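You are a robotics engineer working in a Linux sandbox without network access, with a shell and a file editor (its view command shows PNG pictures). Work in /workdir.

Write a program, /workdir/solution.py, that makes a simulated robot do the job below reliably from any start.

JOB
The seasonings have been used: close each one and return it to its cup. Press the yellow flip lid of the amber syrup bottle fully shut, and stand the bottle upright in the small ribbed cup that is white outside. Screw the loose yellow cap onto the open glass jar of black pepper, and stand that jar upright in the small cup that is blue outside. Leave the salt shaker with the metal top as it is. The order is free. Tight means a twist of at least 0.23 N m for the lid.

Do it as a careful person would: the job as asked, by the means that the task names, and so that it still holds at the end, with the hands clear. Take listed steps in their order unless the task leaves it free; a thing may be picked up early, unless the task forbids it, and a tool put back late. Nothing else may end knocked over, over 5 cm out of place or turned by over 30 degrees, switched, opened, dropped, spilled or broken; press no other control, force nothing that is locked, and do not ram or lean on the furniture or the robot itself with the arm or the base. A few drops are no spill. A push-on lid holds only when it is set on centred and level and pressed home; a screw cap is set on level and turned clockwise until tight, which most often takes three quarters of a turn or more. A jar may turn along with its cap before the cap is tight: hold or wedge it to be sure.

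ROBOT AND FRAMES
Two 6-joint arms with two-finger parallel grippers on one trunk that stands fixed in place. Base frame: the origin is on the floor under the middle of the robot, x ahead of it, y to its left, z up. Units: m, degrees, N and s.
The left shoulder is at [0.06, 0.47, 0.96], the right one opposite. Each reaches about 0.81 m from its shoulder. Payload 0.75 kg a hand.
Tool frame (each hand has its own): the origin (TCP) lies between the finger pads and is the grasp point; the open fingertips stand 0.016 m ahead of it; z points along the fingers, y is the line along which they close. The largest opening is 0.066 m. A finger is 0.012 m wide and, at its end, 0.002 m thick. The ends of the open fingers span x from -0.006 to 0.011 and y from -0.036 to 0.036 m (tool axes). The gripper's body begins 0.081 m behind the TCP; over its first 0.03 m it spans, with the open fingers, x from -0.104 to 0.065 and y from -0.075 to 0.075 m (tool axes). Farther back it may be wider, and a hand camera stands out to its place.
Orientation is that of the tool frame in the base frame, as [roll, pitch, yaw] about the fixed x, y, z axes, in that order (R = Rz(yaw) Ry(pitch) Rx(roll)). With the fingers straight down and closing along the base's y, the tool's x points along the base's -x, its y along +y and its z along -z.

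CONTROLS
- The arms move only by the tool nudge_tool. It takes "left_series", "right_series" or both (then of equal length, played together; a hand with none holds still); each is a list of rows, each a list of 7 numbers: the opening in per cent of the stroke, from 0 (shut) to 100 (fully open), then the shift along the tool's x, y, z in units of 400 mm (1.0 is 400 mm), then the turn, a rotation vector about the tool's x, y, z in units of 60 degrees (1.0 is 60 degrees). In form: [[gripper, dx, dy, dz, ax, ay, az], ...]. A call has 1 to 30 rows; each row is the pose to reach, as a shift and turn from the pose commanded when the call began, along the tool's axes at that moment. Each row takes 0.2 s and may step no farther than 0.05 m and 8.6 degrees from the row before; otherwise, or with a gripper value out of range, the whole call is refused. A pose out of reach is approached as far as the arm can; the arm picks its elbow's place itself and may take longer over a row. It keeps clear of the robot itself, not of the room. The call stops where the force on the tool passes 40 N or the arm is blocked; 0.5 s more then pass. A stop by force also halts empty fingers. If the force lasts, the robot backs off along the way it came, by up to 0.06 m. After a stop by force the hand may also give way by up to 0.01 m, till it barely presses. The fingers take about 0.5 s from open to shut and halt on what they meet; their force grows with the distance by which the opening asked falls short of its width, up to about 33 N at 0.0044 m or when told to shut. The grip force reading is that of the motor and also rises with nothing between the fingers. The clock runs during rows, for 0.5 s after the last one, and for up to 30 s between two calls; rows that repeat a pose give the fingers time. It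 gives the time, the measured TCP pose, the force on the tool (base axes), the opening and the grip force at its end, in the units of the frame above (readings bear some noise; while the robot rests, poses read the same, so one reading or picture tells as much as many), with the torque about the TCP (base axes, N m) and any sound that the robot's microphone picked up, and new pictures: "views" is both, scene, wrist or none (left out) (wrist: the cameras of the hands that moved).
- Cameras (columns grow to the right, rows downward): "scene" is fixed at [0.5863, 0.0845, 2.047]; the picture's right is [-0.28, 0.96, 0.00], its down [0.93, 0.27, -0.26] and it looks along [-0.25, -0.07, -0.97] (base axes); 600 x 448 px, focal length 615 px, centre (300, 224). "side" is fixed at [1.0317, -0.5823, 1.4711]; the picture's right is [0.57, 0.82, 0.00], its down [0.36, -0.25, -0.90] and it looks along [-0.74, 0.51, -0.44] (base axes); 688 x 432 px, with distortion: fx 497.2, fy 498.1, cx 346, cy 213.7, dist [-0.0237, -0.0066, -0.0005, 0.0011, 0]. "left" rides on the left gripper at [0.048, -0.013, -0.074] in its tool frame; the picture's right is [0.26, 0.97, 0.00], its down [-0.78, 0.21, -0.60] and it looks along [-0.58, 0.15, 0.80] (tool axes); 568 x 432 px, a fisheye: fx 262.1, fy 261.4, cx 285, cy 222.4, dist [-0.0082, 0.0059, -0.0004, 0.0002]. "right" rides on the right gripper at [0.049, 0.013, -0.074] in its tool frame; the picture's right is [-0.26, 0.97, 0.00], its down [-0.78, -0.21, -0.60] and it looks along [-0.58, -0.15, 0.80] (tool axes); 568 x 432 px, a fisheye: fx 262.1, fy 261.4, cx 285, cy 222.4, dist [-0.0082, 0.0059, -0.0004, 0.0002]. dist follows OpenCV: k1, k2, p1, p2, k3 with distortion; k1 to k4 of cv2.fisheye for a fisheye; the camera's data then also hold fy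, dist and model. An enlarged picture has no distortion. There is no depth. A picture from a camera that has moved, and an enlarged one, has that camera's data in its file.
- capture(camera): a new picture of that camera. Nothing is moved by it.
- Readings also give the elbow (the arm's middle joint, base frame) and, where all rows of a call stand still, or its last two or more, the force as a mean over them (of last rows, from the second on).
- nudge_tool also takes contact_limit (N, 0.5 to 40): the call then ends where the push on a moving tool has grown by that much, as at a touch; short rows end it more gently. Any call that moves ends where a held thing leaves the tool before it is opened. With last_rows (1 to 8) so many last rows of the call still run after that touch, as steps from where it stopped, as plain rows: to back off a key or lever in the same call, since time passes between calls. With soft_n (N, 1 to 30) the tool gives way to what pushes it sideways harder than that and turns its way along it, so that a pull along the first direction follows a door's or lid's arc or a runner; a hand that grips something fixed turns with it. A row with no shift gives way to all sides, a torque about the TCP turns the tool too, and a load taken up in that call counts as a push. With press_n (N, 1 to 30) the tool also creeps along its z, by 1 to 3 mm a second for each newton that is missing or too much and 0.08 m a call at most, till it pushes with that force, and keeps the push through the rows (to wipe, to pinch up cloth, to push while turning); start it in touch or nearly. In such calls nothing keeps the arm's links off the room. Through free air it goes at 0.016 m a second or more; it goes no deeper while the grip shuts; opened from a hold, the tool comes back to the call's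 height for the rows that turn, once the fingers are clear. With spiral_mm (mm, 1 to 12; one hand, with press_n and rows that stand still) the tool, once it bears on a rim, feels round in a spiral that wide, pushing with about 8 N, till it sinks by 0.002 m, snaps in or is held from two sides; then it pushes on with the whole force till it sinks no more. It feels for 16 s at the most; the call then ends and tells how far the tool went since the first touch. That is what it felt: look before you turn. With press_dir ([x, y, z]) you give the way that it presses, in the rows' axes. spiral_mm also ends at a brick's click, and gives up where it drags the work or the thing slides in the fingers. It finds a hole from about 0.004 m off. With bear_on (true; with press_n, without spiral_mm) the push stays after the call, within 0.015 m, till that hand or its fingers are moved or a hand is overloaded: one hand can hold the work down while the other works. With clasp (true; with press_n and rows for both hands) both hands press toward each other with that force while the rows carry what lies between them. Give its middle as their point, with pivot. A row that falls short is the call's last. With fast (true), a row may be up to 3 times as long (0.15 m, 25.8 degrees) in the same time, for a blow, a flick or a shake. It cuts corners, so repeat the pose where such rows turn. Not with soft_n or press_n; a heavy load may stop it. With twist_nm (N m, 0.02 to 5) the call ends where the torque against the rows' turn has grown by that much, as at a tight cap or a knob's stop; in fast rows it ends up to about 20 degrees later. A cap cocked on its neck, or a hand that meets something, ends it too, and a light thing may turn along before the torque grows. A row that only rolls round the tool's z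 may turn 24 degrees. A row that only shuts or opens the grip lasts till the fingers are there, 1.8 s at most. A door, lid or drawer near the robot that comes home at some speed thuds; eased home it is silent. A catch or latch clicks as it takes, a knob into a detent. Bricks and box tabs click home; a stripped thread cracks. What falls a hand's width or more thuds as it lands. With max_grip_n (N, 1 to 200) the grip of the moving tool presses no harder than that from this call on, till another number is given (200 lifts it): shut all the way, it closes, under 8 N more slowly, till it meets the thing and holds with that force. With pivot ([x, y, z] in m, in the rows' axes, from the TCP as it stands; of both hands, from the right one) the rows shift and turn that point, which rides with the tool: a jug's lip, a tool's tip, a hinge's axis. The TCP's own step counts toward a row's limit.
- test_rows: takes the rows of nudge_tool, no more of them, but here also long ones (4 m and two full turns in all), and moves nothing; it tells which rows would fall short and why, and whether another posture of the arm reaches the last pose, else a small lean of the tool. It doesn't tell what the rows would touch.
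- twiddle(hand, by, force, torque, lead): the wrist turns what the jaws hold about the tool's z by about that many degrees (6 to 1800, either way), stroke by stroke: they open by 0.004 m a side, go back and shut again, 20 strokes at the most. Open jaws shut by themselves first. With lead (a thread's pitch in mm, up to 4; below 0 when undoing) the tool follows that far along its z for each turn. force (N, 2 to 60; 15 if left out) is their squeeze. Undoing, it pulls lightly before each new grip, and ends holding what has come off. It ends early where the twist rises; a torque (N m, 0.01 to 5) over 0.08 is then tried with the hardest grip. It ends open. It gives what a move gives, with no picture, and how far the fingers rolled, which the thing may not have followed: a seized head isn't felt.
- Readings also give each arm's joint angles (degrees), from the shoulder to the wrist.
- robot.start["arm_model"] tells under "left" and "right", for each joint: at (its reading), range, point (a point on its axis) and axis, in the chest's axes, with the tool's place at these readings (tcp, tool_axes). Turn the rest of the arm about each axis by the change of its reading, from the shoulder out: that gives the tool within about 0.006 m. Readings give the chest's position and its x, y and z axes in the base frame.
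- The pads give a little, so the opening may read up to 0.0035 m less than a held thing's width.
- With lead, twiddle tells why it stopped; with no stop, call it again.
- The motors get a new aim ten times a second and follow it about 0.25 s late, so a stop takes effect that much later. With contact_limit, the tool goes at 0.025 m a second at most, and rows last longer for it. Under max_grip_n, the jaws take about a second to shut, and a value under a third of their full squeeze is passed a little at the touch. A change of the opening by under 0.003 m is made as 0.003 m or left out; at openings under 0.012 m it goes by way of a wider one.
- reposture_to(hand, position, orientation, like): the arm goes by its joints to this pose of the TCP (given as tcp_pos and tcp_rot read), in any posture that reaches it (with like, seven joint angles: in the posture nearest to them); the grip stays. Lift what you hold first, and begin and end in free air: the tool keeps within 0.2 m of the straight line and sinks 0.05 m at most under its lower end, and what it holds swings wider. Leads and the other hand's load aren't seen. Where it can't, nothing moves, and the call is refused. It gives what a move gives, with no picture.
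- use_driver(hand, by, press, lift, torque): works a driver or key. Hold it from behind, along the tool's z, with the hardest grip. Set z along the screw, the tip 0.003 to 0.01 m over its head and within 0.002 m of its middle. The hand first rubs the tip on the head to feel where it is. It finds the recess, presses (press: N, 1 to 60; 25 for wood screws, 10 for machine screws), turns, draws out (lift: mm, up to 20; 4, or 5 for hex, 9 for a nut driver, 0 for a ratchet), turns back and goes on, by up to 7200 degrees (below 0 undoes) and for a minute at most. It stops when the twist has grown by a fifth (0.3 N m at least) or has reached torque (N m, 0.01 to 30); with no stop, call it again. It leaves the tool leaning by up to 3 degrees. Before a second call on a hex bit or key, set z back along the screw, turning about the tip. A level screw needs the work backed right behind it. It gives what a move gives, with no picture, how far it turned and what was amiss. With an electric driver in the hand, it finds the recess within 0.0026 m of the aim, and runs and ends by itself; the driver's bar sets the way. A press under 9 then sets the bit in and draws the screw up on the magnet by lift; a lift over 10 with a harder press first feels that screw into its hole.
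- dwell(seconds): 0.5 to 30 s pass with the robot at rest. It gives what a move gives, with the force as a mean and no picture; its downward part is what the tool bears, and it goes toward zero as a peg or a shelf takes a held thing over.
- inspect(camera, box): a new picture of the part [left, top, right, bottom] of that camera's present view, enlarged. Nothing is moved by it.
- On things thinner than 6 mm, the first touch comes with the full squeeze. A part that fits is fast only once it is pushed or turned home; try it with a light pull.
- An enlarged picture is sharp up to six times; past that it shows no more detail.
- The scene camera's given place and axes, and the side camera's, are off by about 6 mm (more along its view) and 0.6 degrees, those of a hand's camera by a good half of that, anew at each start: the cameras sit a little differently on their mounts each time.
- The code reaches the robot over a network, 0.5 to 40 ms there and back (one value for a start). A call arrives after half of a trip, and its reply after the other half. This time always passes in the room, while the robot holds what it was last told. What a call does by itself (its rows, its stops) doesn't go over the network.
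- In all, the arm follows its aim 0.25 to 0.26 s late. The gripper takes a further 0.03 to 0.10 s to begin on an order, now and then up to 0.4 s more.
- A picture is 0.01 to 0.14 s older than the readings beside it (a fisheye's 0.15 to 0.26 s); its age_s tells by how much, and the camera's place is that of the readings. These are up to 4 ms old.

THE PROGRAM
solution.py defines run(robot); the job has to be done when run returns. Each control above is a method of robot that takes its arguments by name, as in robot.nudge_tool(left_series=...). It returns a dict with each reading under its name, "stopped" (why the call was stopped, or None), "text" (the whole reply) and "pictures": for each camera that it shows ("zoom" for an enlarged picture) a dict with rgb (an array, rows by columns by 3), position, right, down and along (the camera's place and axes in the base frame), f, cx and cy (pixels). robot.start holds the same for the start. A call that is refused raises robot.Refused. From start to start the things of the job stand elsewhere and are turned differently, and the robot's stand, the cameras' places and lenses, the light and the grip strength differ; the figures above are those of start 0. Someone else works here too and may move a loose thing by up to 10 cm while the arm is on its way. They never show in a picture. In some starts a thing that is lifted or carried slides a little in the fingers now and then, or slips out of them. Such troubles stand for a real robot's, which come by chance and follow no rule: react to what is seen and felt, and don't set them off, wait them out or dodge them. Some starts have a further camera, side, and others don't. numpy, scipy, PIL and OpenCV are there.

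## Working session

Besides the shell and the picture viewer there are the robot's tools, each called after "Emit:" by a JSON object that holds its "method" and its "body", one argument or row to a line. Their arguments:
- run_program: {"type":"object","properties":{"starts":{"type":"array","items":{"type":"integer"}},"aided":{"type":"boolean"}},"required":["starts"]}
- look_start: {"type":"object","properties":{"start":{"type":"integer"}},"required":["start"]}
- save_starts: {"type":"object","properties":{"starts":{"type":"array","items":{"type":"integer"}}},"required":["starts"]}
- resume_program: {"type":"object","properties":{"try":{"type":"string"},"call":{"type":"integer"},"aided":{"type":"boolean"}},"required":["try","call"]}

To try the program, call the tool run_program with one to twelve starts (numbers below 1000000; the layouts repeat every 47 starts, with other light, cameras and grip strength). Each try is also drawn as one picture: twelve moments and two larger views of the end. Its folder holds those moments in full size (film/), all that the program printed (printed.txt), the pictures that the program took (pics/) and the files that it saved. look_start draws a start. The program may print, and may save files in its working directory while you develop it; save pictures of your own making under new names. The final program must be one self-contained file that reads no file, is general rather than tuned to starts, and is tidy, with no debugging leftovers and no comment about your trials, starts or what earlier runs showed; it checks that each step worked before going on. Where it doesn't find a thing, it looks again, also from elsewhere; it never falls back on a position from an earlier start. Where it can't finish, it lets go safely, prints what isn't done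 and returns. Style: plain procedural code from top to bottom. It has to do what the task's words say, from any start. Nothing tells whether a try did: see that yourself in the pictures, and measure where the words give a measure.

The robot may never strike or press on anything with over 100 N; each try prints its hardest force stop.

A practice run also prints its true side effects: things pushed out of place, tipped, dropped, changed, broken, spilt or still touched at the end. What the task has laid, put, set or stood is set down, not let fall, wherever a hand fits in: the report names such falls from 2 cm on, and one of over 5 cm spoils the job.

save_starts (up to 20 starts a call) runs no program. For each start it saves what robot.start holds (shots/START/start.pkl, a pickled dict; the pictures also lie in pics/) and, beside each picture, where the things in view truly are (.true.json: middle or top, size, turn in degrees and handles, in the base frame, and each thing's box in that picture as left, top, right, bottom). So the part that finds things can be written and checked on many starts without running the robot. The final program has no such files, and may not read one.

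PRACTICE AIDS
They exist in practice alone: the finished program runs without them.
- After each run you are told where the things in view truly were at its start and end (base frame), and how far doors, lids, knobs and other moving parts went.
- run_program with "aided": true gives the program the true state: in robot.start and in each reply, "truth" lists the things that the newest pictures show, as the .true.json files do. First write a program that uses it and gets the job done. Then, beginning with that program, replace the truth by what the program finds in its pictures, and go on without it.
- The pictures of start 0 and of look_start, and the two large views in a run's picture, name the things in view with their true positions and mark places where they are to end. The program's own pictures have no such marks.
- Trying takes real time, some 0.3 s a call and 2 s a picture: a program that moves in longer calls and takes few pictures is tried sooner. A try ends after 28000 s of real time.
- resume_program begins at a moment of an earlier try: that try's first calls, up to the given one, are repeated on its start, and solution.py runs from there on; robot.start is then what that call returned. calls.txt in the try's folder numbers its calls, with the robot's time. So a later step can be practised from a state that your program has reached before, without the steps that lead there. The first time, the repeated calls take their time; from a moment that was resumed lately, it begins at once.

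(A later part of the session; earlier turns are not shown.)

View /workdir/runs/060_start275/film.png

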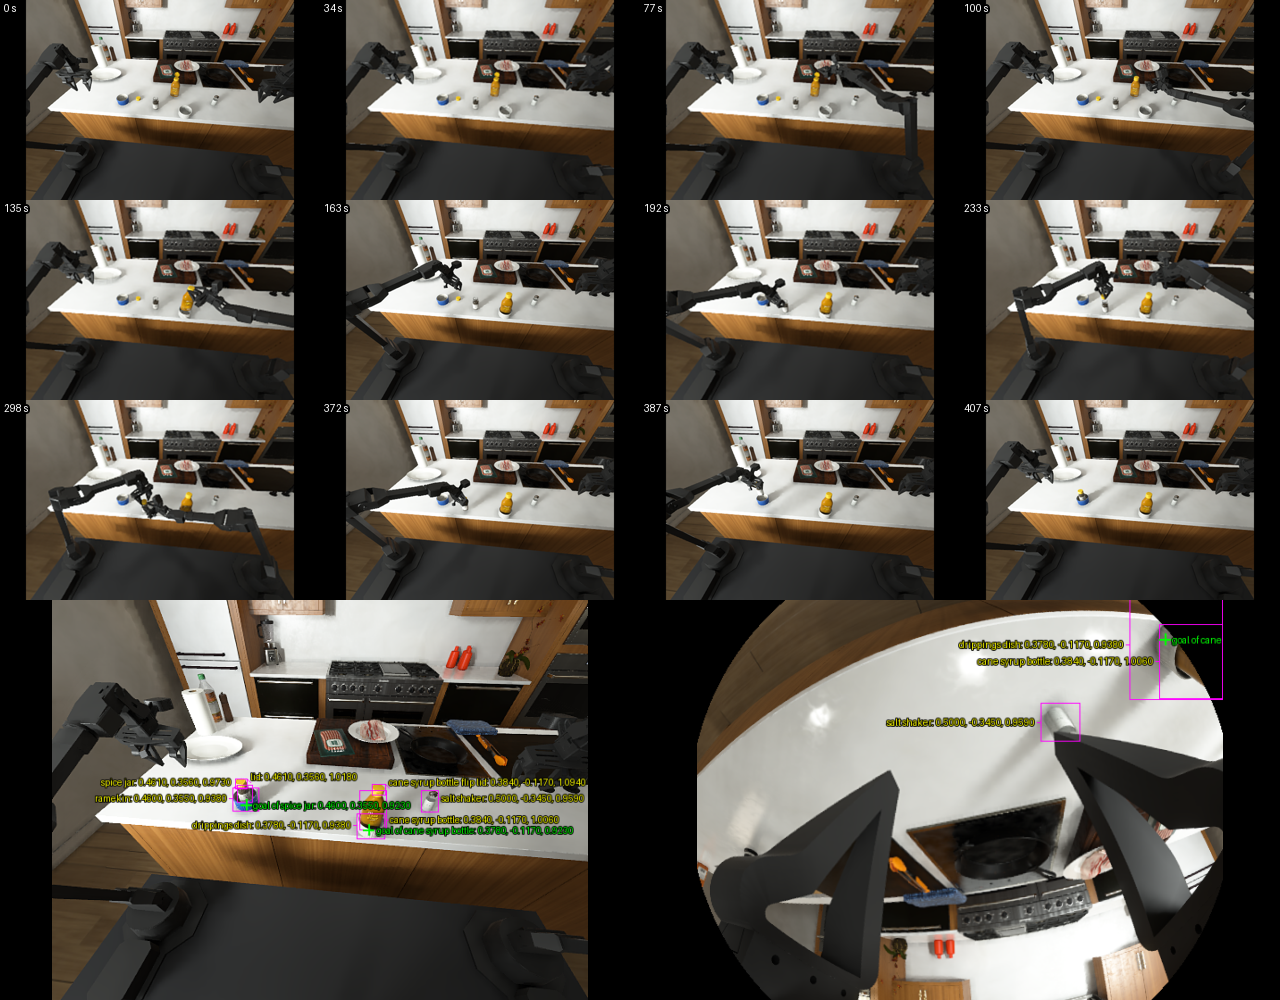

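Emit:
{"method": "run_program", "body": {
  "starts": [280,281,282,283,284,285,286,287,288,289,290,291]
}}

```text
start 280: the program ran to its end; ended at 457 s after 273 calls; force stops 0; side effects: none; picture: runs/061_start280/film.png
truly, at the start (base frame, m): cane syrup bottle flip lid middle [0.493, -0.037, 1.102], turned to 80.0 degrees (shut 0.0, open 150.0); cane syrup bottle middle [0.474, -0.033, 0.998], turned -102.0 degrees; fat dish top [0.549, -0.194, 0.923], turned -73.0 degrees; spice jar middle [0.476, 0.1, 0.965], turned -152.0 degrees; ramekin top [0.333, 0.337, 0.923], turned 104.0 degrees; ramekin middle [0.333, 0.337, 0.938], turned 104.0 degrees; salt shaker middle [0.45, -0.358, 0.959], turned -90.0 degrees; lid middle [0.45, 0.232, 0.924], turned -90.0 degrees; drippings dish middle [0.549, -0.194, 0.938], turned -73.0 degrees
truly, at the end (base frame, m): cane syrup bottle flip lid middle [0.547, -0.193, 1.094], turned to -0.0 degrees (shut 0.0, open 150.0); cane syrup bottle middle [0.547, -0.193, 1.006], turned -115.0 degrees; fat dish top [0.549, -0.194, 0.923], turned -73.0 degrees; spice jar middle [0.336, 0.336, 0.973], turned -132.0 degrees; ramekin top [0.333, 0.337, 0.923], turned 104.0 degrees; lid middle [0.336, 0.336, 1.018], turned 19.0 degrees; salt shaker middle [0.45, -0.358, 0.959], turned -90.0 degrees; ramekin middle [0.333, 0.337, 0.938], turned 104.0 degrees; drippings dish middle [0.549, -0.194, 0.938], turned -73.0 degrees
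truly, parts that move: cane syrup bottle flip lid turns from 0 (shut) to 150 (open) degrees: 80 at the start, -0 to 80 on the way, -0 at the end

start 281: the program ran to its end; ended at 346 s after 215 calls; force stops 0; side effects: none; picture: runs/061_start281/film.png
truly, at the start (base frame, m): cane syrup bottle flip lid middle [0.556, -0.026, 1.102], turned to 80.0 degrees (shut 0.0, open 150.0); cane syrup bottle middle [0.549, -0.008, 0.998], turned -160.0 degrees; fat dish top [0.503, -0.201, 0.923], turned -151.0 degrees; spice jar middle [0.35, 0.134, 0.965], turned 36.0 degrees; ramekin top [0.402, 0.256, 0.923], turned 18.0 degrees; salt shaker middle [0.497, -0.4, 0.959], turned -90.0 degrees; ramekin middle [0.402, 0.256, 0.938], turned 18.0 degrees; drippings dish middle [0.503, -0.201, 0.938], turned -151.0 degrees; lid middle [0.497, 0.19, 0.924], turned -90.0 degrees
truly, at the end (base frame, m): cane syrup bottle flip lid middle [0.502, -0.194, 1.094], turned to -0.0 degrees (shut 0.0, open 150.0); cane syrup bottle middle [0.502, -0.195, 1.006], turned -168.0 degrees; fat dish top [0.503, -0.2, 0.923], turned -150.0 degrees; spice jar middle [0.402, 0.258, 0.973], turned 50.0 degrees; ramekin top [0.402, 0.256, 0.923], turned 18.0 degrees; lid middle [0.402, 0.258, 1.018], turned 5.0 degrees; salt shaker middle [0.497, -0.4, 0.959], turned -90.0 degrees; ramekin middle [0.402, 0.256, 0.938], turned 18.0 degrees; drippings dish middle [0.503, -0.2, 0.938], turned -150.0 degrees
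truly, parts that move: cane syrup bottle flip lid turns from 0 (shut) to 150 (open) degrees: 80 at the start, -0 to 80 on the way, -0 at the end

start 282: the program ran to its end; ended at 383 s after 240 calls; force stops 0; side effects: none; picture: runs/061_start282/film.png
truly, at the start (base frame, m): cane syrup bottle flip lid middle [0.46, -0.044, 1.102], turned to 80.0 degrees (shut 0.0, open 150.0); cane syrup bottle middle [0.477, -0.052, 0.998], turned 65.0 degrees; fat dish top [0.543, -0.241, 0.923], turned -4.0 degrees; spice jar middle [0.496, 0.088, 0.965], turned -179.0 degrees; ramekin top [0.46, 0.344, 0.923], turned -90.0 degrees; ramekin middle [0.46, 0.344, 0.938], turned -90.0 degrees; salt shaker middle [0.5, -0.356, 0.959], turned -90.0 degrees; lid middle [0.5, 0.234, 0.924], turned -90.0 degrees; drippings dish middle [0.543, -0.241, 0.938], turned -4.0 degrees
truly, at the end (base frame, m): cane syrup bottle flip lid middle [0.543, -0.242, 1.094], turned to -0.0 degrees (shut 0.0, open 150.0); cane syrup bottle middle [0.543, -0.242, 1.006], turned 45.0 degrees; fat dish top [0.543, -0.241, 0.923], turned -4.0 degrees; spice jar middle [0.461, 0.343, 0.973], turned -155.0 degrees; ramekin top [0.46, 0.344, 0.923], turned -90.0 degrees; lid middle [0.461, 0.343, 1.018], turned 33.0 degrees; ramekin middle [0.46, 0.344, 0.938], turned -90.0 degrees; salt shaker middle [0.5, -0.356, 0.959], turned -90.0 degrees; drippings dish middle [0.543, -0.241, 0.938], turned -4.0 degrees
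truly, parts that move: cane syrup bottle flip lid turns from 0 (shut) to 150 (open) degrees: 80 at the start, -0 to 80 on the way, -0 at the end

start 283: the program ran to its end; ended at 460 s after 259 calls; force stops 0; side effects: none; picture: runs/061_start283/film.png
truly, at the start (base frame, m): cane syrup bottle flip lid middle [0.429, -0.134, 1.102], turned to 80.0 degrees (shut 0.0, open 150.0); cane syrup bottle middle [0.447, -0.14, 0.998], turned 73.0 degrees; fat dish top [0.475, -0.356, 0.923], turned 66.0 degrees; spice jar middle [0.437, 0.008, 0.965], turned -168.0 degrees; ramekin top [0.521, 0.182, 0.923], turned 43.0 degrees; salt shaker middle [0.45, -0.506, 0.959], turned -90.0 degrees; drippings dish middle [0.475, -0.356, 0.938], turned 66.0 degrees; ramekin middle [0.521, 0.182, 0.938], turned 43.0 degrees
truly, at the end (base frame, m): cane syrup bottle flip lid middle [0.474, -0.357, 1.094], turned to -0.0 degrees (shut 0.0, open 150.0); cane syrup bottle middle [0.474, -0.356, 1.006], turned 55.0 degrees; fat dish top [0.475, -0.356, 0.923], turned 66.0 degrees; spice jar middle [0.522, 0.182, 0.973], turned -141.0 degrees; ramekin top [0.521, 0.182, 0.923], turned 43.0 degrees; salt shaker middle [0.45, -0.506, 0.959], turned -90.0 degrees; drippings dish middle [0.475, -0.356, 0.938], turned 66.0 degrees; lid middle [0.522, 0.182, 1.018], turned -4.0 degrees; ramekin middle [0.521, 0.182, 0.938], turned 43.0 degrees
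truly, parts that move: cane syrup bottle flip lid turns from 0 (shut) to 150 (open) degrees: 80 at the start, -0 to 80 on the way, -0 at the end

start 284: the program ran to its end; ended at 426 s after 252 calls; force stops 0; side effects: none; picture: runs/061_start284/film.png
truly, at the start (base frame, m): cane syrup bottle flip lid middle [0.498, -0.08, 1.102], turned to 80.0 degrees (shut 0.0, open 150.0); cane syrup bottle middle [0.491, -0.098, 0.998], turned -22.0 degrees; fat dish top [0.4, -0.264, 0.923], turned 177.0 degrees; spice jar middle [0.427, 0.115, 0.965], turned -93.0 degrees; ramekin top [0.395, 0.252, 0.923], turned 125.0 degrees; salt shaker middle [0.5, -0.39, 0.959], turned -90.0 degrees; drippings dish middle [0.4, -0.264, 0.938], turned 177.0 degrees; ramekin middle [0.395, 0.252, 0.938], turned 125.0 degrees; lid middle [0.5, 0.2, 0.924], turned -90.0 degrees
truly, at the end (base frame, m): cane syrup bottle flip lid middle [0.401, -0.26, 1.094], turned to -0.0 degrees (shut 0.0, open 150.0); cane syrup bottle middle [0.401, -0.26, 1.006], turned -30.0 degrees; fat dish top [0.4, -0.264, 0.923], turned 178.0 degrees; spice jar middle [0.397, 0.253, 0.973], turned -81.0 degrees; ramekin top [0.395, 0.252, 0.923], turned 125.0 degrees; lid middle [0.397, 0.253, 1.018], turned 8.0 degrees; salt shaker middle [0.5, -0.39, 0.959], turned -90.0 degrees; ramekin middle [0.395, 0.252, 0.938], turned 125.0 degrees; drippings dish middle [0.4, -0.264, 0.938], turned 178.0 degrees
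truly, parts that move: cane syrup bottle flip lid turns from 0 (shut) to 150 (open) degrees: 80 at the start, -0 to 80 on the way, -0 at the end

start 285: the program ran to its end; ended at 432 s after 260 calls; force stops 0; side effects: none; picture: runs/061_start285/film.png
truly, at the start (base frame, m): cane syrup bottle flip lid middle [0.545, 0.029, 1.102], turned to 80.0 degrees (shut 0.0, open 150.0); cane syrup bottle middle [0.535, 0.013, 0.998], turned -33.0 degrees; fat dish top [0.458, -0.223, 0.923], turned -72.0 degrees; spice jar middle [0.403, 0.04, 0.965], turned -111.0 degrees; ramekin middle [0.43, 0.333, 0.938], turned -19.0 degrees; salt shaker middle [0.571, -0.4, 0.959], turned -90.0 degrees; drippings dish middle [0.458, -0.223, 0.938], turned -72.0 degrees
truly, at the end (base frame, m): cane syrup bottle flip lid middle [0.463, -0.22, 1.094], turned to -0.0 degrees (shut 0.0, open 150.0); cane syrup bottle middle [0.464, -0.22, 1.006], turned -47.0 degrees; fat dish top [0.459, -0.223, 0.923], turned -72.0 degrees; spice jar middle [0.431, 0.333, 0.973], turned -88.0 degrees; ramekin top [0.43, 0.333, 0.923], turned -19.0 degrees; lid middle [0.431, 0.333, 1.018], turned 8.0 degrees; ramekin middle [0.43, 0.333, 0.938], turned -19.0 degrees; salt shaker middle [0.571, -0.4, 0.959], turned -90.0 degrees; drippings dish middle [0.459, -0.223, 0.938], turned -72.0 degrees
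truly, parts that move: cane syrup bottle flip lid turns from 0 (shut) to 150 (open) degrees: 80 at the start, -0 to 80 on the way, -0 at the end

start 286: the program ran to its end; ended at 384 s after 235 calls; force stops 0; side effects: none; picture: runs/061_start286/film.png
truly, at the start (base frame, m): cane syrup bottle flip lid middle [0.388, -0.162, 1.102], turned to 80.0 degrees (shut 0.0, open 150.0); cane syrup bottle middle [0.384, -0.143, 0.998], turned -169.0 degrees; fat dish top [0.5, -0.186, 0.923], turned -140.0 degrees; spice jar middle [0.466, -0.052, 0.965], turned -159.0 degrees; ramekin top [0.442, 0.173, 0.923], turned -35.0 degrees; salt shaker middle [0.5, -0.522, 0.959], turned -90.0 degrees; ramekin middle [0.442, 0.173, 0.938], turned -35.0 degrees; drippings dish middle [0.5, -0.186, 0.938], turned -140.0 degrees
truly, at the end (base frame, m): cane syrup bottle flip lid middle [0.5, -0.186, 1.094], turned to -0.0 degrees (shut 0.0, open 150.0); cane syrup bottle middle [0.5, -0.186, 1.006], turned 177.0 degrees; fat dish top [0.5, -0.186, 0.923], turned -140.0 degrees; spice jar middle [0.445, 0.174, 0.973], turned -147.0 degrees; ramekin top [0.442, 0.173, 0.923], turned -35.0 degrees; salt shaker middle [0.5, -0.522, 0.959], turned -90.0 degrees; lid middle [0.445, 0.174, 1.018], turned 10.0 degrees; ramekin middle [0.442, 0.173, 0.938], turned -35.0 degrees; drippings dish middle [0.5, -0.186, 0.938], turned -140.0 degrees
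truly, parts that move: cane syrup bottle flip lid turns from 0 (shut) to 150 (open) degrees: 80 at the start, -0 to 80 on the way, -0 at the end

start 287: the program ran to its end; ended at 428 s after 252 calls; force stops 0; side effects: none; picture: runs/061_start287/film.png
truly, at the start (base frame, m): cane syrup bottle flip lid middle [0.447, -0.109, 1.102], turned to 80.0 degrees (shut 0.0, open 150.0); cane syrup bottle middle [0.465, -0.103, 0.998], turned 107.0 degrees; fat dish top [0.505, -0.226, 0.923], turned 139.0 degrees; spice jar middle [0.463, 0.041, 0.965], turned -68.0 degrees; ramekin top [0.584, 0.379, 0.923], turned -32.0 degrees; salt shaker middle [0.534, -0.35, 0.959], turned -90.0 degrees; ramekin middle [0.584, 0.379, 0.938], turned -32.0 degrees; drippings dish middle [0.505, -0.226, 0.938], turned 139.0 degrees; lid middle [0.534, 0.24, 0.924], turned -90.0 degrees
truly, at the end (base frame, m): cane syrup bottle flip lid middle [0.507, -0.224, 1.094], turned to -0.0 degrees (shut 0.0, open 150.0); cane syrup bottle middle [0.507, -0.224, 1.006], turned 94.0 degrees; fat dish top [0.505, -0.225, 0.923], turned 139.0 degrees; spice jar middle [0.587, 0.379, 0.973], turned -24.0 degrees; ramekin top [0.584, 0.379, 0.923], turned -32.0 degrees; lid middle [0.587, 0.379, 1.018], turned 27.0 degrees; salt shaker middle [0.534, -0.35, 0.959], turned -90.0 degrees; ramekin middle [0.584, 0.379, 0.938], turned -32.0 degrees; drippings dish middle [0.505, -0.225, 0.938], turned 139.0 degrees
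truly, parts that move: cane syrup bottle flip lid turns from 0 (shut) to 150 (open) degrees: 80 at the start, -0 to 80 on the way, -0 at the end

start 288: the program ran to its end; ended at 409 s after 246 calls; force stops 0; side effects: none; picture: runs/061_start288/film.png
truly, at the start (base frame, m): cane syrup bottle flip lid middle [0.521, 0.083, 1.102], turned to 80.0 degrees (shut 0.0, open 150.0); cane syrup bottle middle [0.524, 0.064, 0.998], turned 10.0 degrees; fat dish top [0.539, -0.187, 0.923], turned 23.0 degrees; spice jar middle [0.44, 0.156, 0.965], turned -131.0 degrees; ramekin top [0.381, 0.287, 0.923], turned -86.0 degrees; ramekin middle [0.381, 0.287, 0.938], turned -86.0 degrees; salt shaker middle [0.5, -0.358, 0.959], turned -90.0 degrees; lid middle [0.5, 0.232, 0.924], turned -90.0 degrees; drippings dish middle [0.539, -0.187, 0.938], turned 23.0 degrees
truly, at the end (base frame, m): cane syrup bottle flip lid middle [0.54, -0.189, 1.094], turned to -0.0 degrees (shut 0.0, open 150.0); cane syrup bottle middle [0.541, -0.189, 1.006], turned -13.0 degrees; fat dish top [0.539, -0.187, 0.923], turned 23.0 degrees; spice jar middle [0.381, 0.288, 0.973], turned -121.0 degrees; ramekin top [0.381, 0.287, 0.923], turned -86.0 degrees; lid middle [0.381, 0.288, 1.018], turned 7.0 degrees; salt shaker middle [0.5, -0.358, 0.959], turned -90.0 degrees; ramekin middle [0.381, 0.287, 0.938], turned -86.0 degrees; drippings dish middle [0.539, -0.187, 0.938], turned 23.0 degrees
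truly, parts that move: cane syrup bottle flip lid turns from 0 (shut) to 150 (open) degrees: 80 at the start, -0 to 80 on the way, -0 at the end

start 289: the program ran to its end; ended at 430 s after 257 calls; force stops 0; side effects: none; picture: runs/061_start289/film.png
truly, at the start (base frame, m): cane syrup bottle flip lid middle [0.519, -0.046, 1.102], turned to 80.0 degrees (shut 0.0, open 150.0); cane syrup bottle middle [0.526, -0.028, 0.998], turned 159.0 degrees; fat dish top [0.487, -0.217, 0.923], turned 58.0 degrees; spice jar middle [0.381, -0.023, 0.965], turned -124.0 degrees; ramekin top [0.359, 0.348, 0.923], turned -25.0 degrees; salt shaker middle [0.387, -0.4, 0.959], turned -90.0 degrees; ramekin middle [0.359, 0.348, 0.938], turned -25.0 degrees; lid middle [0.387, 0.19, 0.924], turned -90.0 degrees; drippings dish middle [0.487, -0.217, 0.938], turned 58.0 degrees
truly, at the end (base frame, m): cane syrup bottle flip lid middle [0.492, -0.215, 1.094], turned to -0.0 degrees (shut 0.0, open 150.0); cane syrup bottle middle [0.492, -0.215, 1.006], turned 147.0 degrees; fat dish top [0.489, -0.218, 0.923], turned 59.0 degrees; spice jar middle [0.361, 0.347, 0.973], turned -98.0 degrees; ramekin top [0.359, 0.348, 0.923], turned -25.0 degrees; lid middle [0.361, 0.347, 1.018], turned 66.0 degrees; salt shaker middle [0.387, -0.4, 0.959], turned -90.0 degrees; ramekin middle [0.359, 0.348, 0.938], turned -25.0 degrees; drippings dish middle [0.489, -0.218, 0.938], turned 59.0 degrees
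truly, parts that move: cane syrup bottle flip lid turns from 0 (shut) to 150 (open) degrees: 80 at the start, -0 to 80 on the way, -0 at the end

start 290: the program ran to its end; ended at 435 s after 255 calls; force stops 0; side effects: none; picture: runs/061_start290/film.png
truly, at the start (base frame, m): cane syrup bottle flip lid middle [0.534, -0.052, 1.102], turned to 80.0 degrees (shut 0.0, open 150.0); cane syrup bottle middle [0.52, -0.065, 0.998], turned -48.0 degrees; fat dish top [0.476, -0.224, 0.923], turned -46.0 degrees; spice jar middle [0.471, 0.027, 0.965], turned 52.0 degrees; ramekin top [0.41, 0.287, 0.923], turned -90.0 degrees; salt shaker middle [0.45, -0.413, 0.959], turned -90.0 degrees; ramekin middle [0.41, 0.287, 0.938], turned -90.0 degrees; drippings dish middle [0.476, -0.224, 0.938], turned -46.0 degrees; lid middle [0.45, 0.177, 0.924], turned -90.0 degrees
truly, at the end (base frame, m): cane syrup bottle flip lid middle [0.476, -0.222, 1.094], turned to -0.0 degrees (shut 0.0, open 150.0); cane syrup bottle middle [0.476, -0.222, 1.006], turned -59.0 degrees; fat dish top [0.476, -0.224, 0.923], turned -46.0 degrees; spice jar middle [0.412, 0.286, 0.973], turned 73.0 degrees; ramekin top [0.41, 0.287, 0.923], turned -90.0 degrees; lid middle [0.412, 0.286, 1.018], turned 17.0 degrees; salt shaker middle [0.45, -0.413, 0.959], turned -90.0 degrees; ramekin middle [0.41, 0.287, 0.938], turned -90.0 degrees; drippings dish middle [0.476, -0.224, 0.938], turned -46.0 degrees
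truly, parts that move: cane syrup bottle flip lid turns from 0 (shut) to 150 (open) degrees: 80 at the start, -0 to 80 on the way, -0 at the end

start 291: the program ran to its end; ended at 352 s after 210 calls; force stops 0; side effects: none; picture: runs/061_start291/film.png
truly, at the start (base frame, m): cane syrup bottle flip lid middle [0.487, -0.027, 1.102], turned to 80.0 degrees (shut 0.0, open 150.0); cane syrup bottle middle [0.504, -0.036, 0.998], turned 63.0 degrees; fat dish top [0.384, -0.019, 0.923], turned 110.0 degrees; spice jar middle [0.336, 0.195, 0.965], turned -172.0 degrees; ramekin top [0.543, 0.458, 0.923], turned 145.0 degrees; salt shaker middle [0.45, -0.287, 0.959], turned -90.0 degrees; lid middle [0.45, 0.303, 0.924], turned -90.0 degrees; ramekin middle [0.543, 0.458, 0.938], turned 145.0 degrees; soap spout collar middle [0.634, -0.646, 1.031], turned to 0.0 degrees (shut 0.0, open 60.0); soap pump middle [0.634, -0.662, 1.053], slid to -0.0 (shut 0.0, open 0.014); disposer button middle [0.628, -0.542, 0.933], slid to -0.0 (shut 0.0, open 0.006)
truly, at the end (base frame, m): cane syrup bottle flip lid middle [0.383, -0.017, 1.094], turned to -0.0 degrees (shut 0.0, open 150.0); cane syrup bottle middle [0.383, -0.017, 1.006], turned 72.0 degrees; spice jar middle [0.542, 0.46, 0.973], turned -136.0 degrees; ramekin top [0.543, 0.458, 0.923], turned 145.0 degrees; lid middle [0.542, 0.46, 1.018], turned 24.0 degrees; salt shaker middle [0.45, -0.287, 0.959], turned -90.0 degrees; ramekin middle [0.543, 0.458, 0.938], turned 145.0 degrees; soap pump middle [0.634, -0.662, 1.053], slid to -0.0 (shut 0.0, open 0.014); soap spout collar middle [0.634, -0.646, 1.031], turned to 0.0 degrees (shut 0.0, open 60.0); disposer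 button middle [0.628, -0.542, 0.933], slid to -0.0 (shut 0.0, open 0.006)
truly, parts that move: cane syrup bottle flip lid turns from 0 (shut) to 150 (open) degrees: 80 at the start, -0 to 80 on the way, -0 at the end; soap spout collar turns from 0 (shut) to 60 (open) degrees: 0 at the start, 0 to 0 on the way, 0 at the end; soap pump slides from 0 (shut) to 14 (open) mm: -0 at the start, -0 to -0 on the way, -0 at the end; disposer button slides from 0 (shut) to 6 (open) mm: -0 at the start, -0 to -0 on the way, -0 at the end
```

Emit:
{"method": "run_program", "body": {
  "starts": [292,293,294,295,296,297,298,299,300,301,302,303]
}}

```text
start 292: the program ran to its end; ended at 429 s after 247 calls; force stops 0; side effects: none; picture: runs/062_start292/film.png
truly, at the start (base frame, m): cane syrup bottle flip lid middle [0.428, 0.135, 1.102], turned to 80.0 degrees (shut 0.0, open 150.0); cane syrup bottle middle [0.418, 0.151, 0.998], turned -150.0 degrees; fat dish top [0.343, -0.098, 0.923], turned 58.0 degrees; spice jar middle [0.534, 0.195, 0.965], turned -175.0 degrees; ramekin top [0.41, 0.432, 0.923], turned -90.0 degrees; salt shaker middle [0.45, -0.268, 0.959], turned -90.0 degrees; lid middle [0.45, 0.322, 0.924], turned -90.0 degrees; ramekin middle [0.41, 0.432, 0.938], turned -90.0 degrees; drippings dish middle [0.343, -0.098, 0.938], turned 58.0 degrees
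truly, at the end (base frame, m): cane syrup bottle flip lid middle [0.342, -0.099, 1.094], turned to -0.0 degrees (shut 0.0, open 150.0); cane syrup bottle middle [0.342, -0.099, 1.006], turned -156.0 degrees; fat dish top [0.343, -0.098, 0.923], turned 58.0 degrees; spice jar middle [0.412, 0.432, 0.973], turned -151.0 degrees; ramekin top [0.41, 0.432, 0.923], turned -90.0 degrees; lid middle [0.412, 0.432, 1.018], turned 41.0 degrees; ramekin middle [0.41, 0.432, 0.938], turned -90.0 degrees; salt shaker middle [0.45, -0.268, 0.959], turned -90.0 degrees
truly, parts that move: cane syrup bottle flip lid turns from 0 (shut) to 150 (open) degrees: 80 at the start, -0 to 80 on the way, -0 at the end

start 293: the program ran to its end; ended at 409 s after 247 calls; force stops 0; side effects: none; picture: runs/062_start293/film.png
truly, at the start (base frame, m): cane syrup bottle flip lid middle [0.591, -0.176, 1.102], turned to 80.0 degrees (shut 0.0, open 150.0); cane syrup bottle middle [0.597, -0.158, 0.998], turned 163.0 degrees; fat dish top [0.566, -0.31, 0.923], turned 39.0 degrees; spice jar middle [0.386, 0.025, 0.965], turned -29.0 degrees; ramekin top [0.585, 0.171, 0.923], turned -98.0 degrees; salt shaker middle [0.5, -0.523, 0.959], turned -90.0 degrees; drippings dish middle [0.566, -0.31, 0.938], turned 39.0 degrees
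truly, at the end (base frame, m): cane syrup bottle flip lid middle [0.568, -0.308, 1.094], turned to -0.0 degrees (shut 0.0, open 150.0); cane syrup bottle middle [0.568, -0.309, 1.006], turned 150.0 degrees; fat dish top [0.566, -0.31, 0.923], turned 39.0 degrees; spice jar middle [0.585, 0.171, 0.973], turned -7.0 degrees; ramekin top [0.585, 0.171, 0.923], turned -98.0 degrees; salt shaker middle [0.5, -0.523, 0.959], turned -90.0 degrees; drippings dish middle [0.566, -0.31, 0.938], turned 39.0 degrees; lid middle [0.585, 0.171, 1.018], turned 6.0 degrees
truly, parts that move: cane syrup bottle flip lid turns from 0 (shut) to 150 (open) degrees: 80 at the start, -0 to 80 on the way, -0 at the end

start 294: the program ran to its end; ended at 417 s after 246 calls; force stops 0; side effects: none; picture: runs/062_start294/film.png
truly, at the start (base frame, m): cane syrup bottle flip lid middle [0.524, 0.021, 1.102], turned to 80.0 degrees (shut 0.0, open 150.0); cane syrup bottle middle [0.515, 0.038, 0.998], turned -153.0 degrees; fat dish top [0.499, -0.253, 0.923], turned -83.0 degrees; spice jar middle [0.623, 0.179, 0.965], turned 149.0 degrees; ramekin top [0.468, 0.227, 0.923], turned 93.0 degrees; salt shaker middle [0.55, -0.339, 0.959], turned -90.0 degrees; drippings dish middle [0.499, -0.253, 0.938], turned -83.0 degrees; ramekin middle [0.468, 0.227, 0.938], turned 93.0 degrees; lid middle [0.55, 0.251, 0.924], turned -90.0 degrees
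truly, at the end (base frame, m): cane syrup bottle flip lid middle [0.498, -0.251, 1.094], turned to -0.0 degrees (shut 0.0, open 150.0); cane syrup bottle middle [0.498, -0.251, 1.006], turned -172.0 degrees; fat dish top [0.499, -0.253, 0.923], turned -83.0 degrees; spice jar middle [0.47, 0.225, 0.973], turned 142.0 degrees; ramekin top [0.468, 0.227, 0.923], turned 93.0 degrees; lid middle [0.47, 0.225, 1.018], turned -45.0 degrees; salt shaker middle [0.55, -0.339, 0.959], turned -90.0 degrees; drippings dish middle [0.499, -0.253, 0.938], turned -83.0 degrees; ramekin middle [0.468, 0.227, 0.938], turned 93.0 degrees
truly, parts that move: cane syrup bottle flip lid turns from 0 (shut) to 150 (open) degrees: 80 at the start, -0 to 80 on the way, -0 at the end

start 295: the program ran to its end; ended at 394 s after 232 calls; force stops 0; side effects: none; picture: runs/062_start295/film.png
truly, at the start (base frame, m): cane syrup bottle flip lid middle [0.591, -0.229, 1.102], turned to 80.0 degrees (shut 0.0, open 150.0); cane syrup bottle middle [0.61, -0.233, 0.998], turned 78.0 degrees; fat dish top [0.446, -0.223, 0.923], turned -161.0 degrees; spice jar middle [0.366, 0.019, 0.965], turned 63.0 degrees; ramekin top [0.46, 0.226, 0.923], turned -90.0 degrees; salt shaker middle [0.5, -0.474, 0.959], turned -90.0 degrees; drippings dish middle [0.446, -0.223, 0.938], turned -161.0 degrees; ramekin middle [0.46, 0.226, 0.938], turned -90.0 degrees
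truly, at the end (base frame, m): cane syrup bottle flip lid middle [0.448, -0.222, 1.094], turned to -0.0 degrees (shut 0.0, open 150.0); cane syrup bottle middle [0.447, -0.222, 1.006], turned 88.0 degrees; fat dish top [0.446, -0.223, 0.923], turned -161.0 degrees; spice jar middle [0.461, 0.226, 0.973], turned 88.0 degrees; ramekin top [0.46, 0.226, 0.923], turned -90.0 degrees; salt shaker middle [0.5, -0.474, 0.959], turned -90.0 degrees; lid middle [0.461, 0.226, 1.018], turned 1.0 degrees; ramekin middle [0.46, 0.226, 0.938], turned -90.0 degrees; drippings dish middle [0.446, -0.223, 0.938], turned -161.0 degrees
truly, parts that move: cane syrup bottle flip lid turns from 0 (shut) to 150 (open) degrees: 80 at the start, -0 to 80 on the way, -0 at the end

start 296: the program ran to its end; ended at 402 s after 247 calls; force stops 0; side effects: none; picture: runs/062_start296/film.png
truly, at the start (base frame, m): cane syrup bottle flip lid middle [0.44, -0.05, 1.102], turned to 80.0 degrees (shut 0.0, open 150.0); cane syrup bottle middle [0.434, -0.068, 0.998], turned -17.0 degrees; fat dish top [0.465, -0.248, 0.923], turned 50.0 degrees; spice jar middle [0.398, 0.05, 0.965], turned -128.0 degrees; ramekin top [0.377, 0.318, 0.923], turned 163.0 degrees; salt shaker middle [0.366, -0.4, 0.959], turned -90.0 degrees; ramekin middle [0.377, 0.318, 0.938], turned 163.0 degrees; drippings dish middle [0.465, -0.248, 0.938], turned 50.0 degrees; lid middle [0.366, 0.19, 0.924], turned -90.0 degrees
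truly, at the end (base frame, m): cane syrup bottle flip lid middle [0.467, -0.248, 1.094], turned to -0.0 degrees (shut 0.0, open 150.0); cane syrup bottle middle [0.467, -0.248, 1.006], turned -35.0 degrees; fat dish top [0.465, -0.248, 0.923], turned 50.0 degrees; spice jar middle [0.38, 0.318, 0.973], turned -103.0 degrees; ramekin top [0.377, 0.318, 0.923], turned 163.0 degrees; lid middle [0.38, 0.318, 1.018], turned 55.0 degrees; salt shaker middle [0.366, -0.4, 0.959], turned -90.0 degrees; ramekin middle [0.377, 0.318, 0.938], turned 163.0 degrees; drippings dish middle [0.465, -0.248, 0.938], turned 50.0 degrees
truly, parts that move: cane syrup bottle flip lid turns from 0 (shut) to 150 (open) degrees: 80 at the start, -0 to 80 on the way, -0 at the end

start 297: the program ran to its end; ended at 495 s after 311 calls; force stops 0; side effects: none; picture: runs/062_start297/film.png
truly, at the start (base frame, m): cane syrup bottle flip lid middle [0.517, -0.245, 1.102], turned to 80.0 degrees (shut 0.0, open 150.0); cane syrup bottle middle [0.507, -0.229, 0.998], turned -150.0 degrees; fat dish top [0.381, -0.247, 0.923], turned -102.0 degrees; spice jar middle [0.5, -0.119, 0.965], turned 19.0 degrees; ramekin top [0.434, 0.164, 0.923], turned -99.0 degrees; drippings dish middle [0.381, -0.247, 0.938], turned -102.0 degrees; ramekin middle [0.434, 0.164, 0.938], turned -99.0 degrees; salt shaker middle [0.5, -0.534, 0.959], turned -90.0 degrees
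truly, at the end (base frame, m): cane syrup bottle flip lid middle [0.379, -0.244, 1.094], turned to -0.0 degrees (shut 0.0, open 150.0); cane syrup bottle middle [0.379, -0.245, 1.006], turned -143.0 degrees; fat dish top [0.381, -0.247, 0.923], turned -102.0 degrees; spice jar middle [0.436, 0.163, 0.973], turned -2.0 degrees; ramekin top [0.434, 0.164, 0.923], turned -99.0 degrees; salt shaker middle [0.5, -0.534, 0.959], turned -90.0 degrees; drippings dish middle [0.381, -0.247, 0.938], turned -102.0 degrees; lid middle [0.436, 0.163, 1.018], turned 18.0 degrees; ramekin middle [0.434, 0.164, 0.938], turned -99.0 degrees
truly, parts that move: cane syrup bottle flip lid turns from 0 (shut) to 150 (open) degrees: 80 at the start, -0 to 80 on the way, -0 at the end

start 298: the program ran to its end; ended at 392 s after 242 calls; force stops 0; side effects: none; picture: runs/062_start298/film.png
truly, at the start (base frame, m): cane syrup bottle flip lid middle [0.596, -0.168, 1.102], turned to 80.0 degrees (shut 0.0, open 150.0); cane syrup bottle middle [0.613, -0.176, 0.998], turned 65.0 degrees; fat dish top [0.453, -0.383, 0.923], turned -7.0 degrees; spice jar middle [0.491, -0.068, 0.965], turned 70.0 degrees; ramekin top [0.508, 0.311, 0.923], turned 15.0 degrees; drippings dish middle [0.453, -0.383, 0.938], turned -7.0 degrees; salt shaker middle [0.5, -0.507, 0.959], turned -90.0 degrees; ramekin middle [0.508, 0.311, 0.938], turned 15.0 degrees
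truly, at the end (base frame, m): cane syrup bottle flip lid middle [0.457, -0.384, 1.094], turned to -0.0 degrees (shut 0.0, open 150.0); cane syrup bottle middle [0.457, -0.384, 1.006], turned 49.0 degrees; fat dish top [0.454, -0.382, 0.923], turned -7.0 degrees; spice jar middle [0.511, 0.312, 0.973], turned 106.0 degrees; ramekin top [0.508, 0.311, 0.923], turned 15.0 degrees; lid middle [0.511, 0.312, 1.018], turned 38.0 degrees; salt shaker middle [0.5, -0.507, 0.959], turned -90.0 degrees; drippings dish middle [0.454, -0.382, 0.938], turned -7.0 degrees; ramekin middle [0.508, 0.311, 0.938], turned 15.0 degrees
truly, parts that move: cane syrup bottle flip lid turns from 0 (shut) to 150 (open) degrees: 80 at the start, -0 to 80 on the way, -0 at the end; disposer button slides from 0 (shut) to 6 (open) mm: -0 at the start, -0 to -0 on the way, -0 at the end

start 299: the program ran to its end; ended at 387 s after 231 calls; force stops 0; side effects: none; picture: runs/062_start299/film.png
truly, at the start (base frame, m): cane syrup bottle flip lid middle [0.542, -0.241, 1.102], turned to 80.0 degrees (shut 0.0, open 150.0); cane syrup bottle middle [0.541, -0.26, 0.998], turned -2.0 degrees; fat dish top [0.474, -0.352, 0.923], turned 78.0 degrees; spice jar middle [0.448, -0.077, 0.965], turned 131.0 degrees; ramekin top [0.396, 0.238, 0.923], turned -52.0 degrees; ramekin middle [0.396, 0.238, 0.938], turned -52.0 degrees; drippings dish middle [0.474, -0.352, 0.938], turned 78.0 degrees; salt shaker middle [0.45, -0.547, 0.959], turned -90.0 degrees
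truly, at the end (base frame, m): cane syrup bottle flip lid middle [0.474, -0.35, 1.094], turned to -0.0 degrees (shut 0.0, open 150.0); cane syrup bottle middle [0.474, -0.35, 1.006], turned -10.0 degrees; fat dish top [0.474, -0.352, 0.923], turned 78.0 degrees; spice jar middle [0.398, 0.238, 0.973], turned 179.0 degrees; ramekin top [0.396, 0.238, 0.923], turned -51.0 degrees; salt shaker middle [0.45, -0.547, 0.959], turned -90.0 degrees; lid middle [0.398, 0.238, 1.018], turned 67.0 degrees; drippings dish middle [0.474, -0.352, 0.938], turned 78.0 degrees; ramekin middle [0.396, 0.238, 0.938], turned -51.0 degrees
truly, parts that move: cane syrup bottle flip lid turns from 0 (shut) to 150 (open) degrees: 80 at the start, -0 to 80 on the way, -0 at the end

start 300: the program ran to its end; ended at 370 s after 229 calls; force stops 0; side effects: none; picture: runs/062_start300/film.png
truly, at the start (base frame, m): cane syrup bottle flip lid middle [0.385, -0.139, 1.102], turned to 80.0 degrees (shut 0.0, open 150.0); cane syrup bottle middle [0.387, -0.12, 0.998], turned 175.0 degrees; fat dish top [0.402, -0.29, 0.923], turned 159.0 degrees; spice jar middle [0.484, 0.089, 0.965], turned 35.0 degrees; ramekin top [0.459, 0.317, 0.923], turned 36.0 degrees; salt shaker middle [0.45, -0.433, 0.959], turned -90.0 degrees; drippings dish middle [0.402, -0.29, 0.938], turned 159.0 degrees; ramekin middle [0.459, 0.317, 0.938], turned 36.0 degrees; lid middle [0.45, 0.157, 0.924], turned -90.0 degrees
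truly, at the end (base frame, m): cane syrup bottle flip lid middle [0.402, -0.287, 1.094], turned to -0.0 degrees (shut 0.0, open 150.0); cane syrup bottle middle [0.402, -0.287, 1.006], turned 156.0 degrees; fat dish top [0.402, -0.29, 0.923], turned 159.0 degrees; spice jar middle [0.461, 0.317, 0.973], turned 55.0 degrees; ramekin top [0.459, 0.317, 0.923], turned 36.0 degrees; lid middle [0.461, 0.317, 1.018], turned 10.0 degrees; salt shaker middle [0.45, -0.433, 0.959], turned -90.0 degrees; ramekin middle [0.459, 0.317, 0.938], turned 36.0 degrees; drippings dish middle [0.402, -0.29, 0.938], turned 159.0 degrees
truly, parts that move: cane syrup bottle flip lid turns from 0 (shut) to 150 (open) degrees: 80 at the start, -0 to 80 on the way, -0 at the end

start 301: the program ran to its end; ended at 427 s after 240 calls; force stops 0; side effects: none; picture: runs/062_start301/film.png
truly, at the start (base frame, m): cane syrup bottle flip lid middle [0.402, 0.098, 1.102], turned to 80.0 degrees (shut 0.0, open 150.0); cane syrup bottle middle [0.409, 0.08, 0.998], turned 20.0 degrees; fat dish top [0.416, -0.28, 0.923], turned 51.0 degrees; spice jar middle [0.351, 0.168, 0.965], turned -171.0 degrees; ramekin top [0.388, 0.349, 0.923], turned -52.0 degrees; salt shaker middle [0.45, -0.392, 0.959], turned -90.0 degrees; ramekin middle [0.388, 0.349, 0.938], turned -52.0 degrees; drippings dish middle [0.416, -0.28, 0.938], turned 51.0 degrees; lid middle [0.45, 0.198, 0.924], turned -90.0 degrees; disposer button middle [0.628, -0.642, 0.933], slid to -0.0 (shut 0.0, open 0.006)
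truly, at the end (base frame, m): cane syrup bottle flip lid middle [0.418, -0.279, 1.094], turned to -0.0 degrees (shut 0.0, open 150.0); cane syrup bottle middle [0.418, -0.279, 1.006], turned -21.0 degrees; fat dish top [0.416, -0.28, 0.923], turned 51.0 degrees; spice jar middle [0.39, 0.348, 0.973], turned -150.0 degrees; ramekin top [0.388, 0.349, 0.923], turned -52.0 degrees; lid middle [0.39, 0.348, 1.018], turned 19.0 degrees; salt shaker middle [0.45, -0.392, 0.959], turned -90.0 degrees; ramekin middle [0.388, 0.349, 0.938], turned -52.0 degrees; drippings dish middle [0.416, -0.28, 0.938], turned 51.0 degrees; disposer button middle [0.628, -0.642, 0.933], slid to -0.0 (shut 0.0, open 0.006); soap pump middle [0.634, -0.762, 1.053], slid to -0.0 (shut 0.0, open 0.014)
truly, parts that move: cane syrup bottle flip lid turns from 0 (shut) to 150 (open) degrees: 80 at the start, -0 to 80 on the way, -0 at the end; disposer button slides from 0 (shut) to 6 (open) mm: -0 at the start, -0 to -0 on the way, -0 at the end; soap pump slides from 0 (shut) to 14 (open) mm: -0 at the start, -0 to -0 on the way, -0 at the end; soap spout collar turns from 0 (shut) to 60 (open) degrees: 0 at the start, 0 to 0 on the way, 0 at the end

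start 302: the program ran to its end; ended at 396 s after 241 calls; force stops 0; side effects: none; picture: runs/062_start302/film.png
truly, at the start (base frame, m): cane syrup bottle flip lid middle [0.563, -0.211, 1.102], turned to 80.0 degrees (shut 0.0, open 150.0); cane syrup bottle middle [0.565, -0.23, 0.998], turned 7.0 degrees; fat dish top [0.518, -0.354, 0.923], turned -67.0 degrees; spice jar middle [0.322, 0.032, 0.965], turned -53.0 degrees; ramekin top [0.519, 0.308, 0.923], turned 162.0 degrees; salt shaker middle [0.45, -0.48, 0.959], turned -90.0 degrees; drippings dish middle [0.518, -0.354, 0.938], turned -67.0 degrees; ramekin middle [0.519, 0.308, 0.938], turned 162.0 degrees
truly, at the end (base frame, m): cane syrup bottle flip lid middle [0.517, -0.352, 1.094], turned to -0.0 degrees (shut 0.0, open 150.0); cane syrup bottle middle [0.517, -0.352, 1.006], turned -5.0 degrees; fat dish top [0.518, -0.354, 0.923], turned -67.0 degrees; spice jar middle [0.52, 0.308, 0.973], turned -13.0 degrees; ramekin top [0.519, 0.308, 0.923], turned 162.0 degrees; salt shaker middle [0.45, -0.48, 0.959], turned -90.0 degrees; lid middle [0.52, 0.308, 1.018], turned 46.0 degrees; drippings dish middle [0.518, -0.354, 0.938], turned -67.0 degrees; ramekin middle [0.519, 0.308, 0.938], turned 162.0 degrees
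truly, parts that move: cane syrup bottle flip lid turns from 0 (shut) to 150 (open) degrees: 80 at the start, -0 to 80 on the way, -0 at the end

start 303: the program ran to its end; ended at 413 s after 255 calls; force stops 0; side effects: none; picture: runs/062_start303/film.png
truly, at the start (base frame, m): cane syrup bottle flip lid middle [0.425, -0.047, 1.102], turned to 80.0 degrees (shut 0.0, open 150.0); cane syrup bottle middle [0.414, -0.062, 0.998], turned -36.0 degrees; fat dish top [0.547, -0.295, 0.923], turned -64.0 degrees; spice jar middle [0.367, 0.025, 0.965], turned 121.0 degrees; ramekin top [0.508, 0.341, 0.923], turned -31.0 degrees; salt shaker middle [0.45, -0.448, 0.959], turned -90.0 degrees; ramekin middle [0.508, 0.341, 0.938], turned -31.0 degrees; drippings dish middle [0.547, -0.295, 0.938], turned -64.0 degrees; lid middle [0.45, 0.142, 0.924], turned -90.0 degrees
truly, at the end (base frame, m): cane syrup bottle flip lid middle [0.546, -0.294, 1.094], turned to -0.0 degrees (shut 0.0, open 150.0); cane syrup bottle middle [0.547, -0.293, 1.006], turned -65.0 degrees; fat dish top [0.547, -0.295, 0.923], turned -64.0 degrees; spice jar middle [0.507, 0.341, 0.973], turned 161.0 degrees; ramekin top [0.508, 0.341, 0.923], turned -31.0 degrees; salt shaker middle [0.45, -0.448, 0.959], turned -90.0 degrees; lid middle [0.507, 0.341, 1.018], turned 27.0 degrees; ramekin middle [0.508, 0.341, 0.938], turned -31.0 degrees; drippings dish middle [0.547, -0.295, 0.938], turned -64.0 degrees
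truly, parts that move: cane syrup bottle flip lid turns from 0 (shut) to 150 (open) degrees: 80 at the start, -0 to 80 on the way, -0 at the end
```

```bash
cd /workdir; cat runs/06[0-2]*/printed.txt | sort | uniq -c; sed -n '190,215p' runs/061_start290/calls.txt | cut -c1-200; cat dev/q11.py
```

```text
190 324.0 s nudge_tool
191 325.1 s nudge_tool
192 329.0 s nudge_tool
193 329.1 s capture
194 330.5 s nudge_tool
195 331.7 s nudge_tool
196 333.6 s nudge_tool
197 335.1 s nudge_tool
198 336.3 s nudge_tool
199 337.6 s nudge_tool
200 337.6 s capture
201 339.9 s nudge_tool
202 341.0 s nudge_tool
203 342.1 s nudge_tool
204 343.4 s nudge_tool
205 344.5 s nudge_tool
206 345.6 s nudge_tool
207 347.6 s nudge_tool
208 347.6 s capture
209 353.5 s nudge_tool
210 354.7 s nudge_tool
211 357.0 s nudge_tool
212 357.0 s capture
213 362.9 s nudge_tool
214 367.9 s nudge_tool
215 367.9 s capture
import sys,pickle,numpy as np
for d in sys.argv[1:]:
    L,_=pickle.load(open(d+'/log.pkl','rb')); out=[]; tw=0; sp=0
    for k,a,r in L:
        if k!='nudge_tool': continue
        h='left' if 'left_series' in a else 'right'; s=a[h+'_series']
        if len(s)==3 and abs(s[0][6]-2.5/60)<1e-6: out.append('%.2f'%r[h+'_moment'][2])
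        if 'twist_nm' in a: tw+=1
        if 'spiral_mm' in a: sp+=1
    print(d[-3:],'spirals',sp,'strokes',tw,'tighten',' '.join(out))
```

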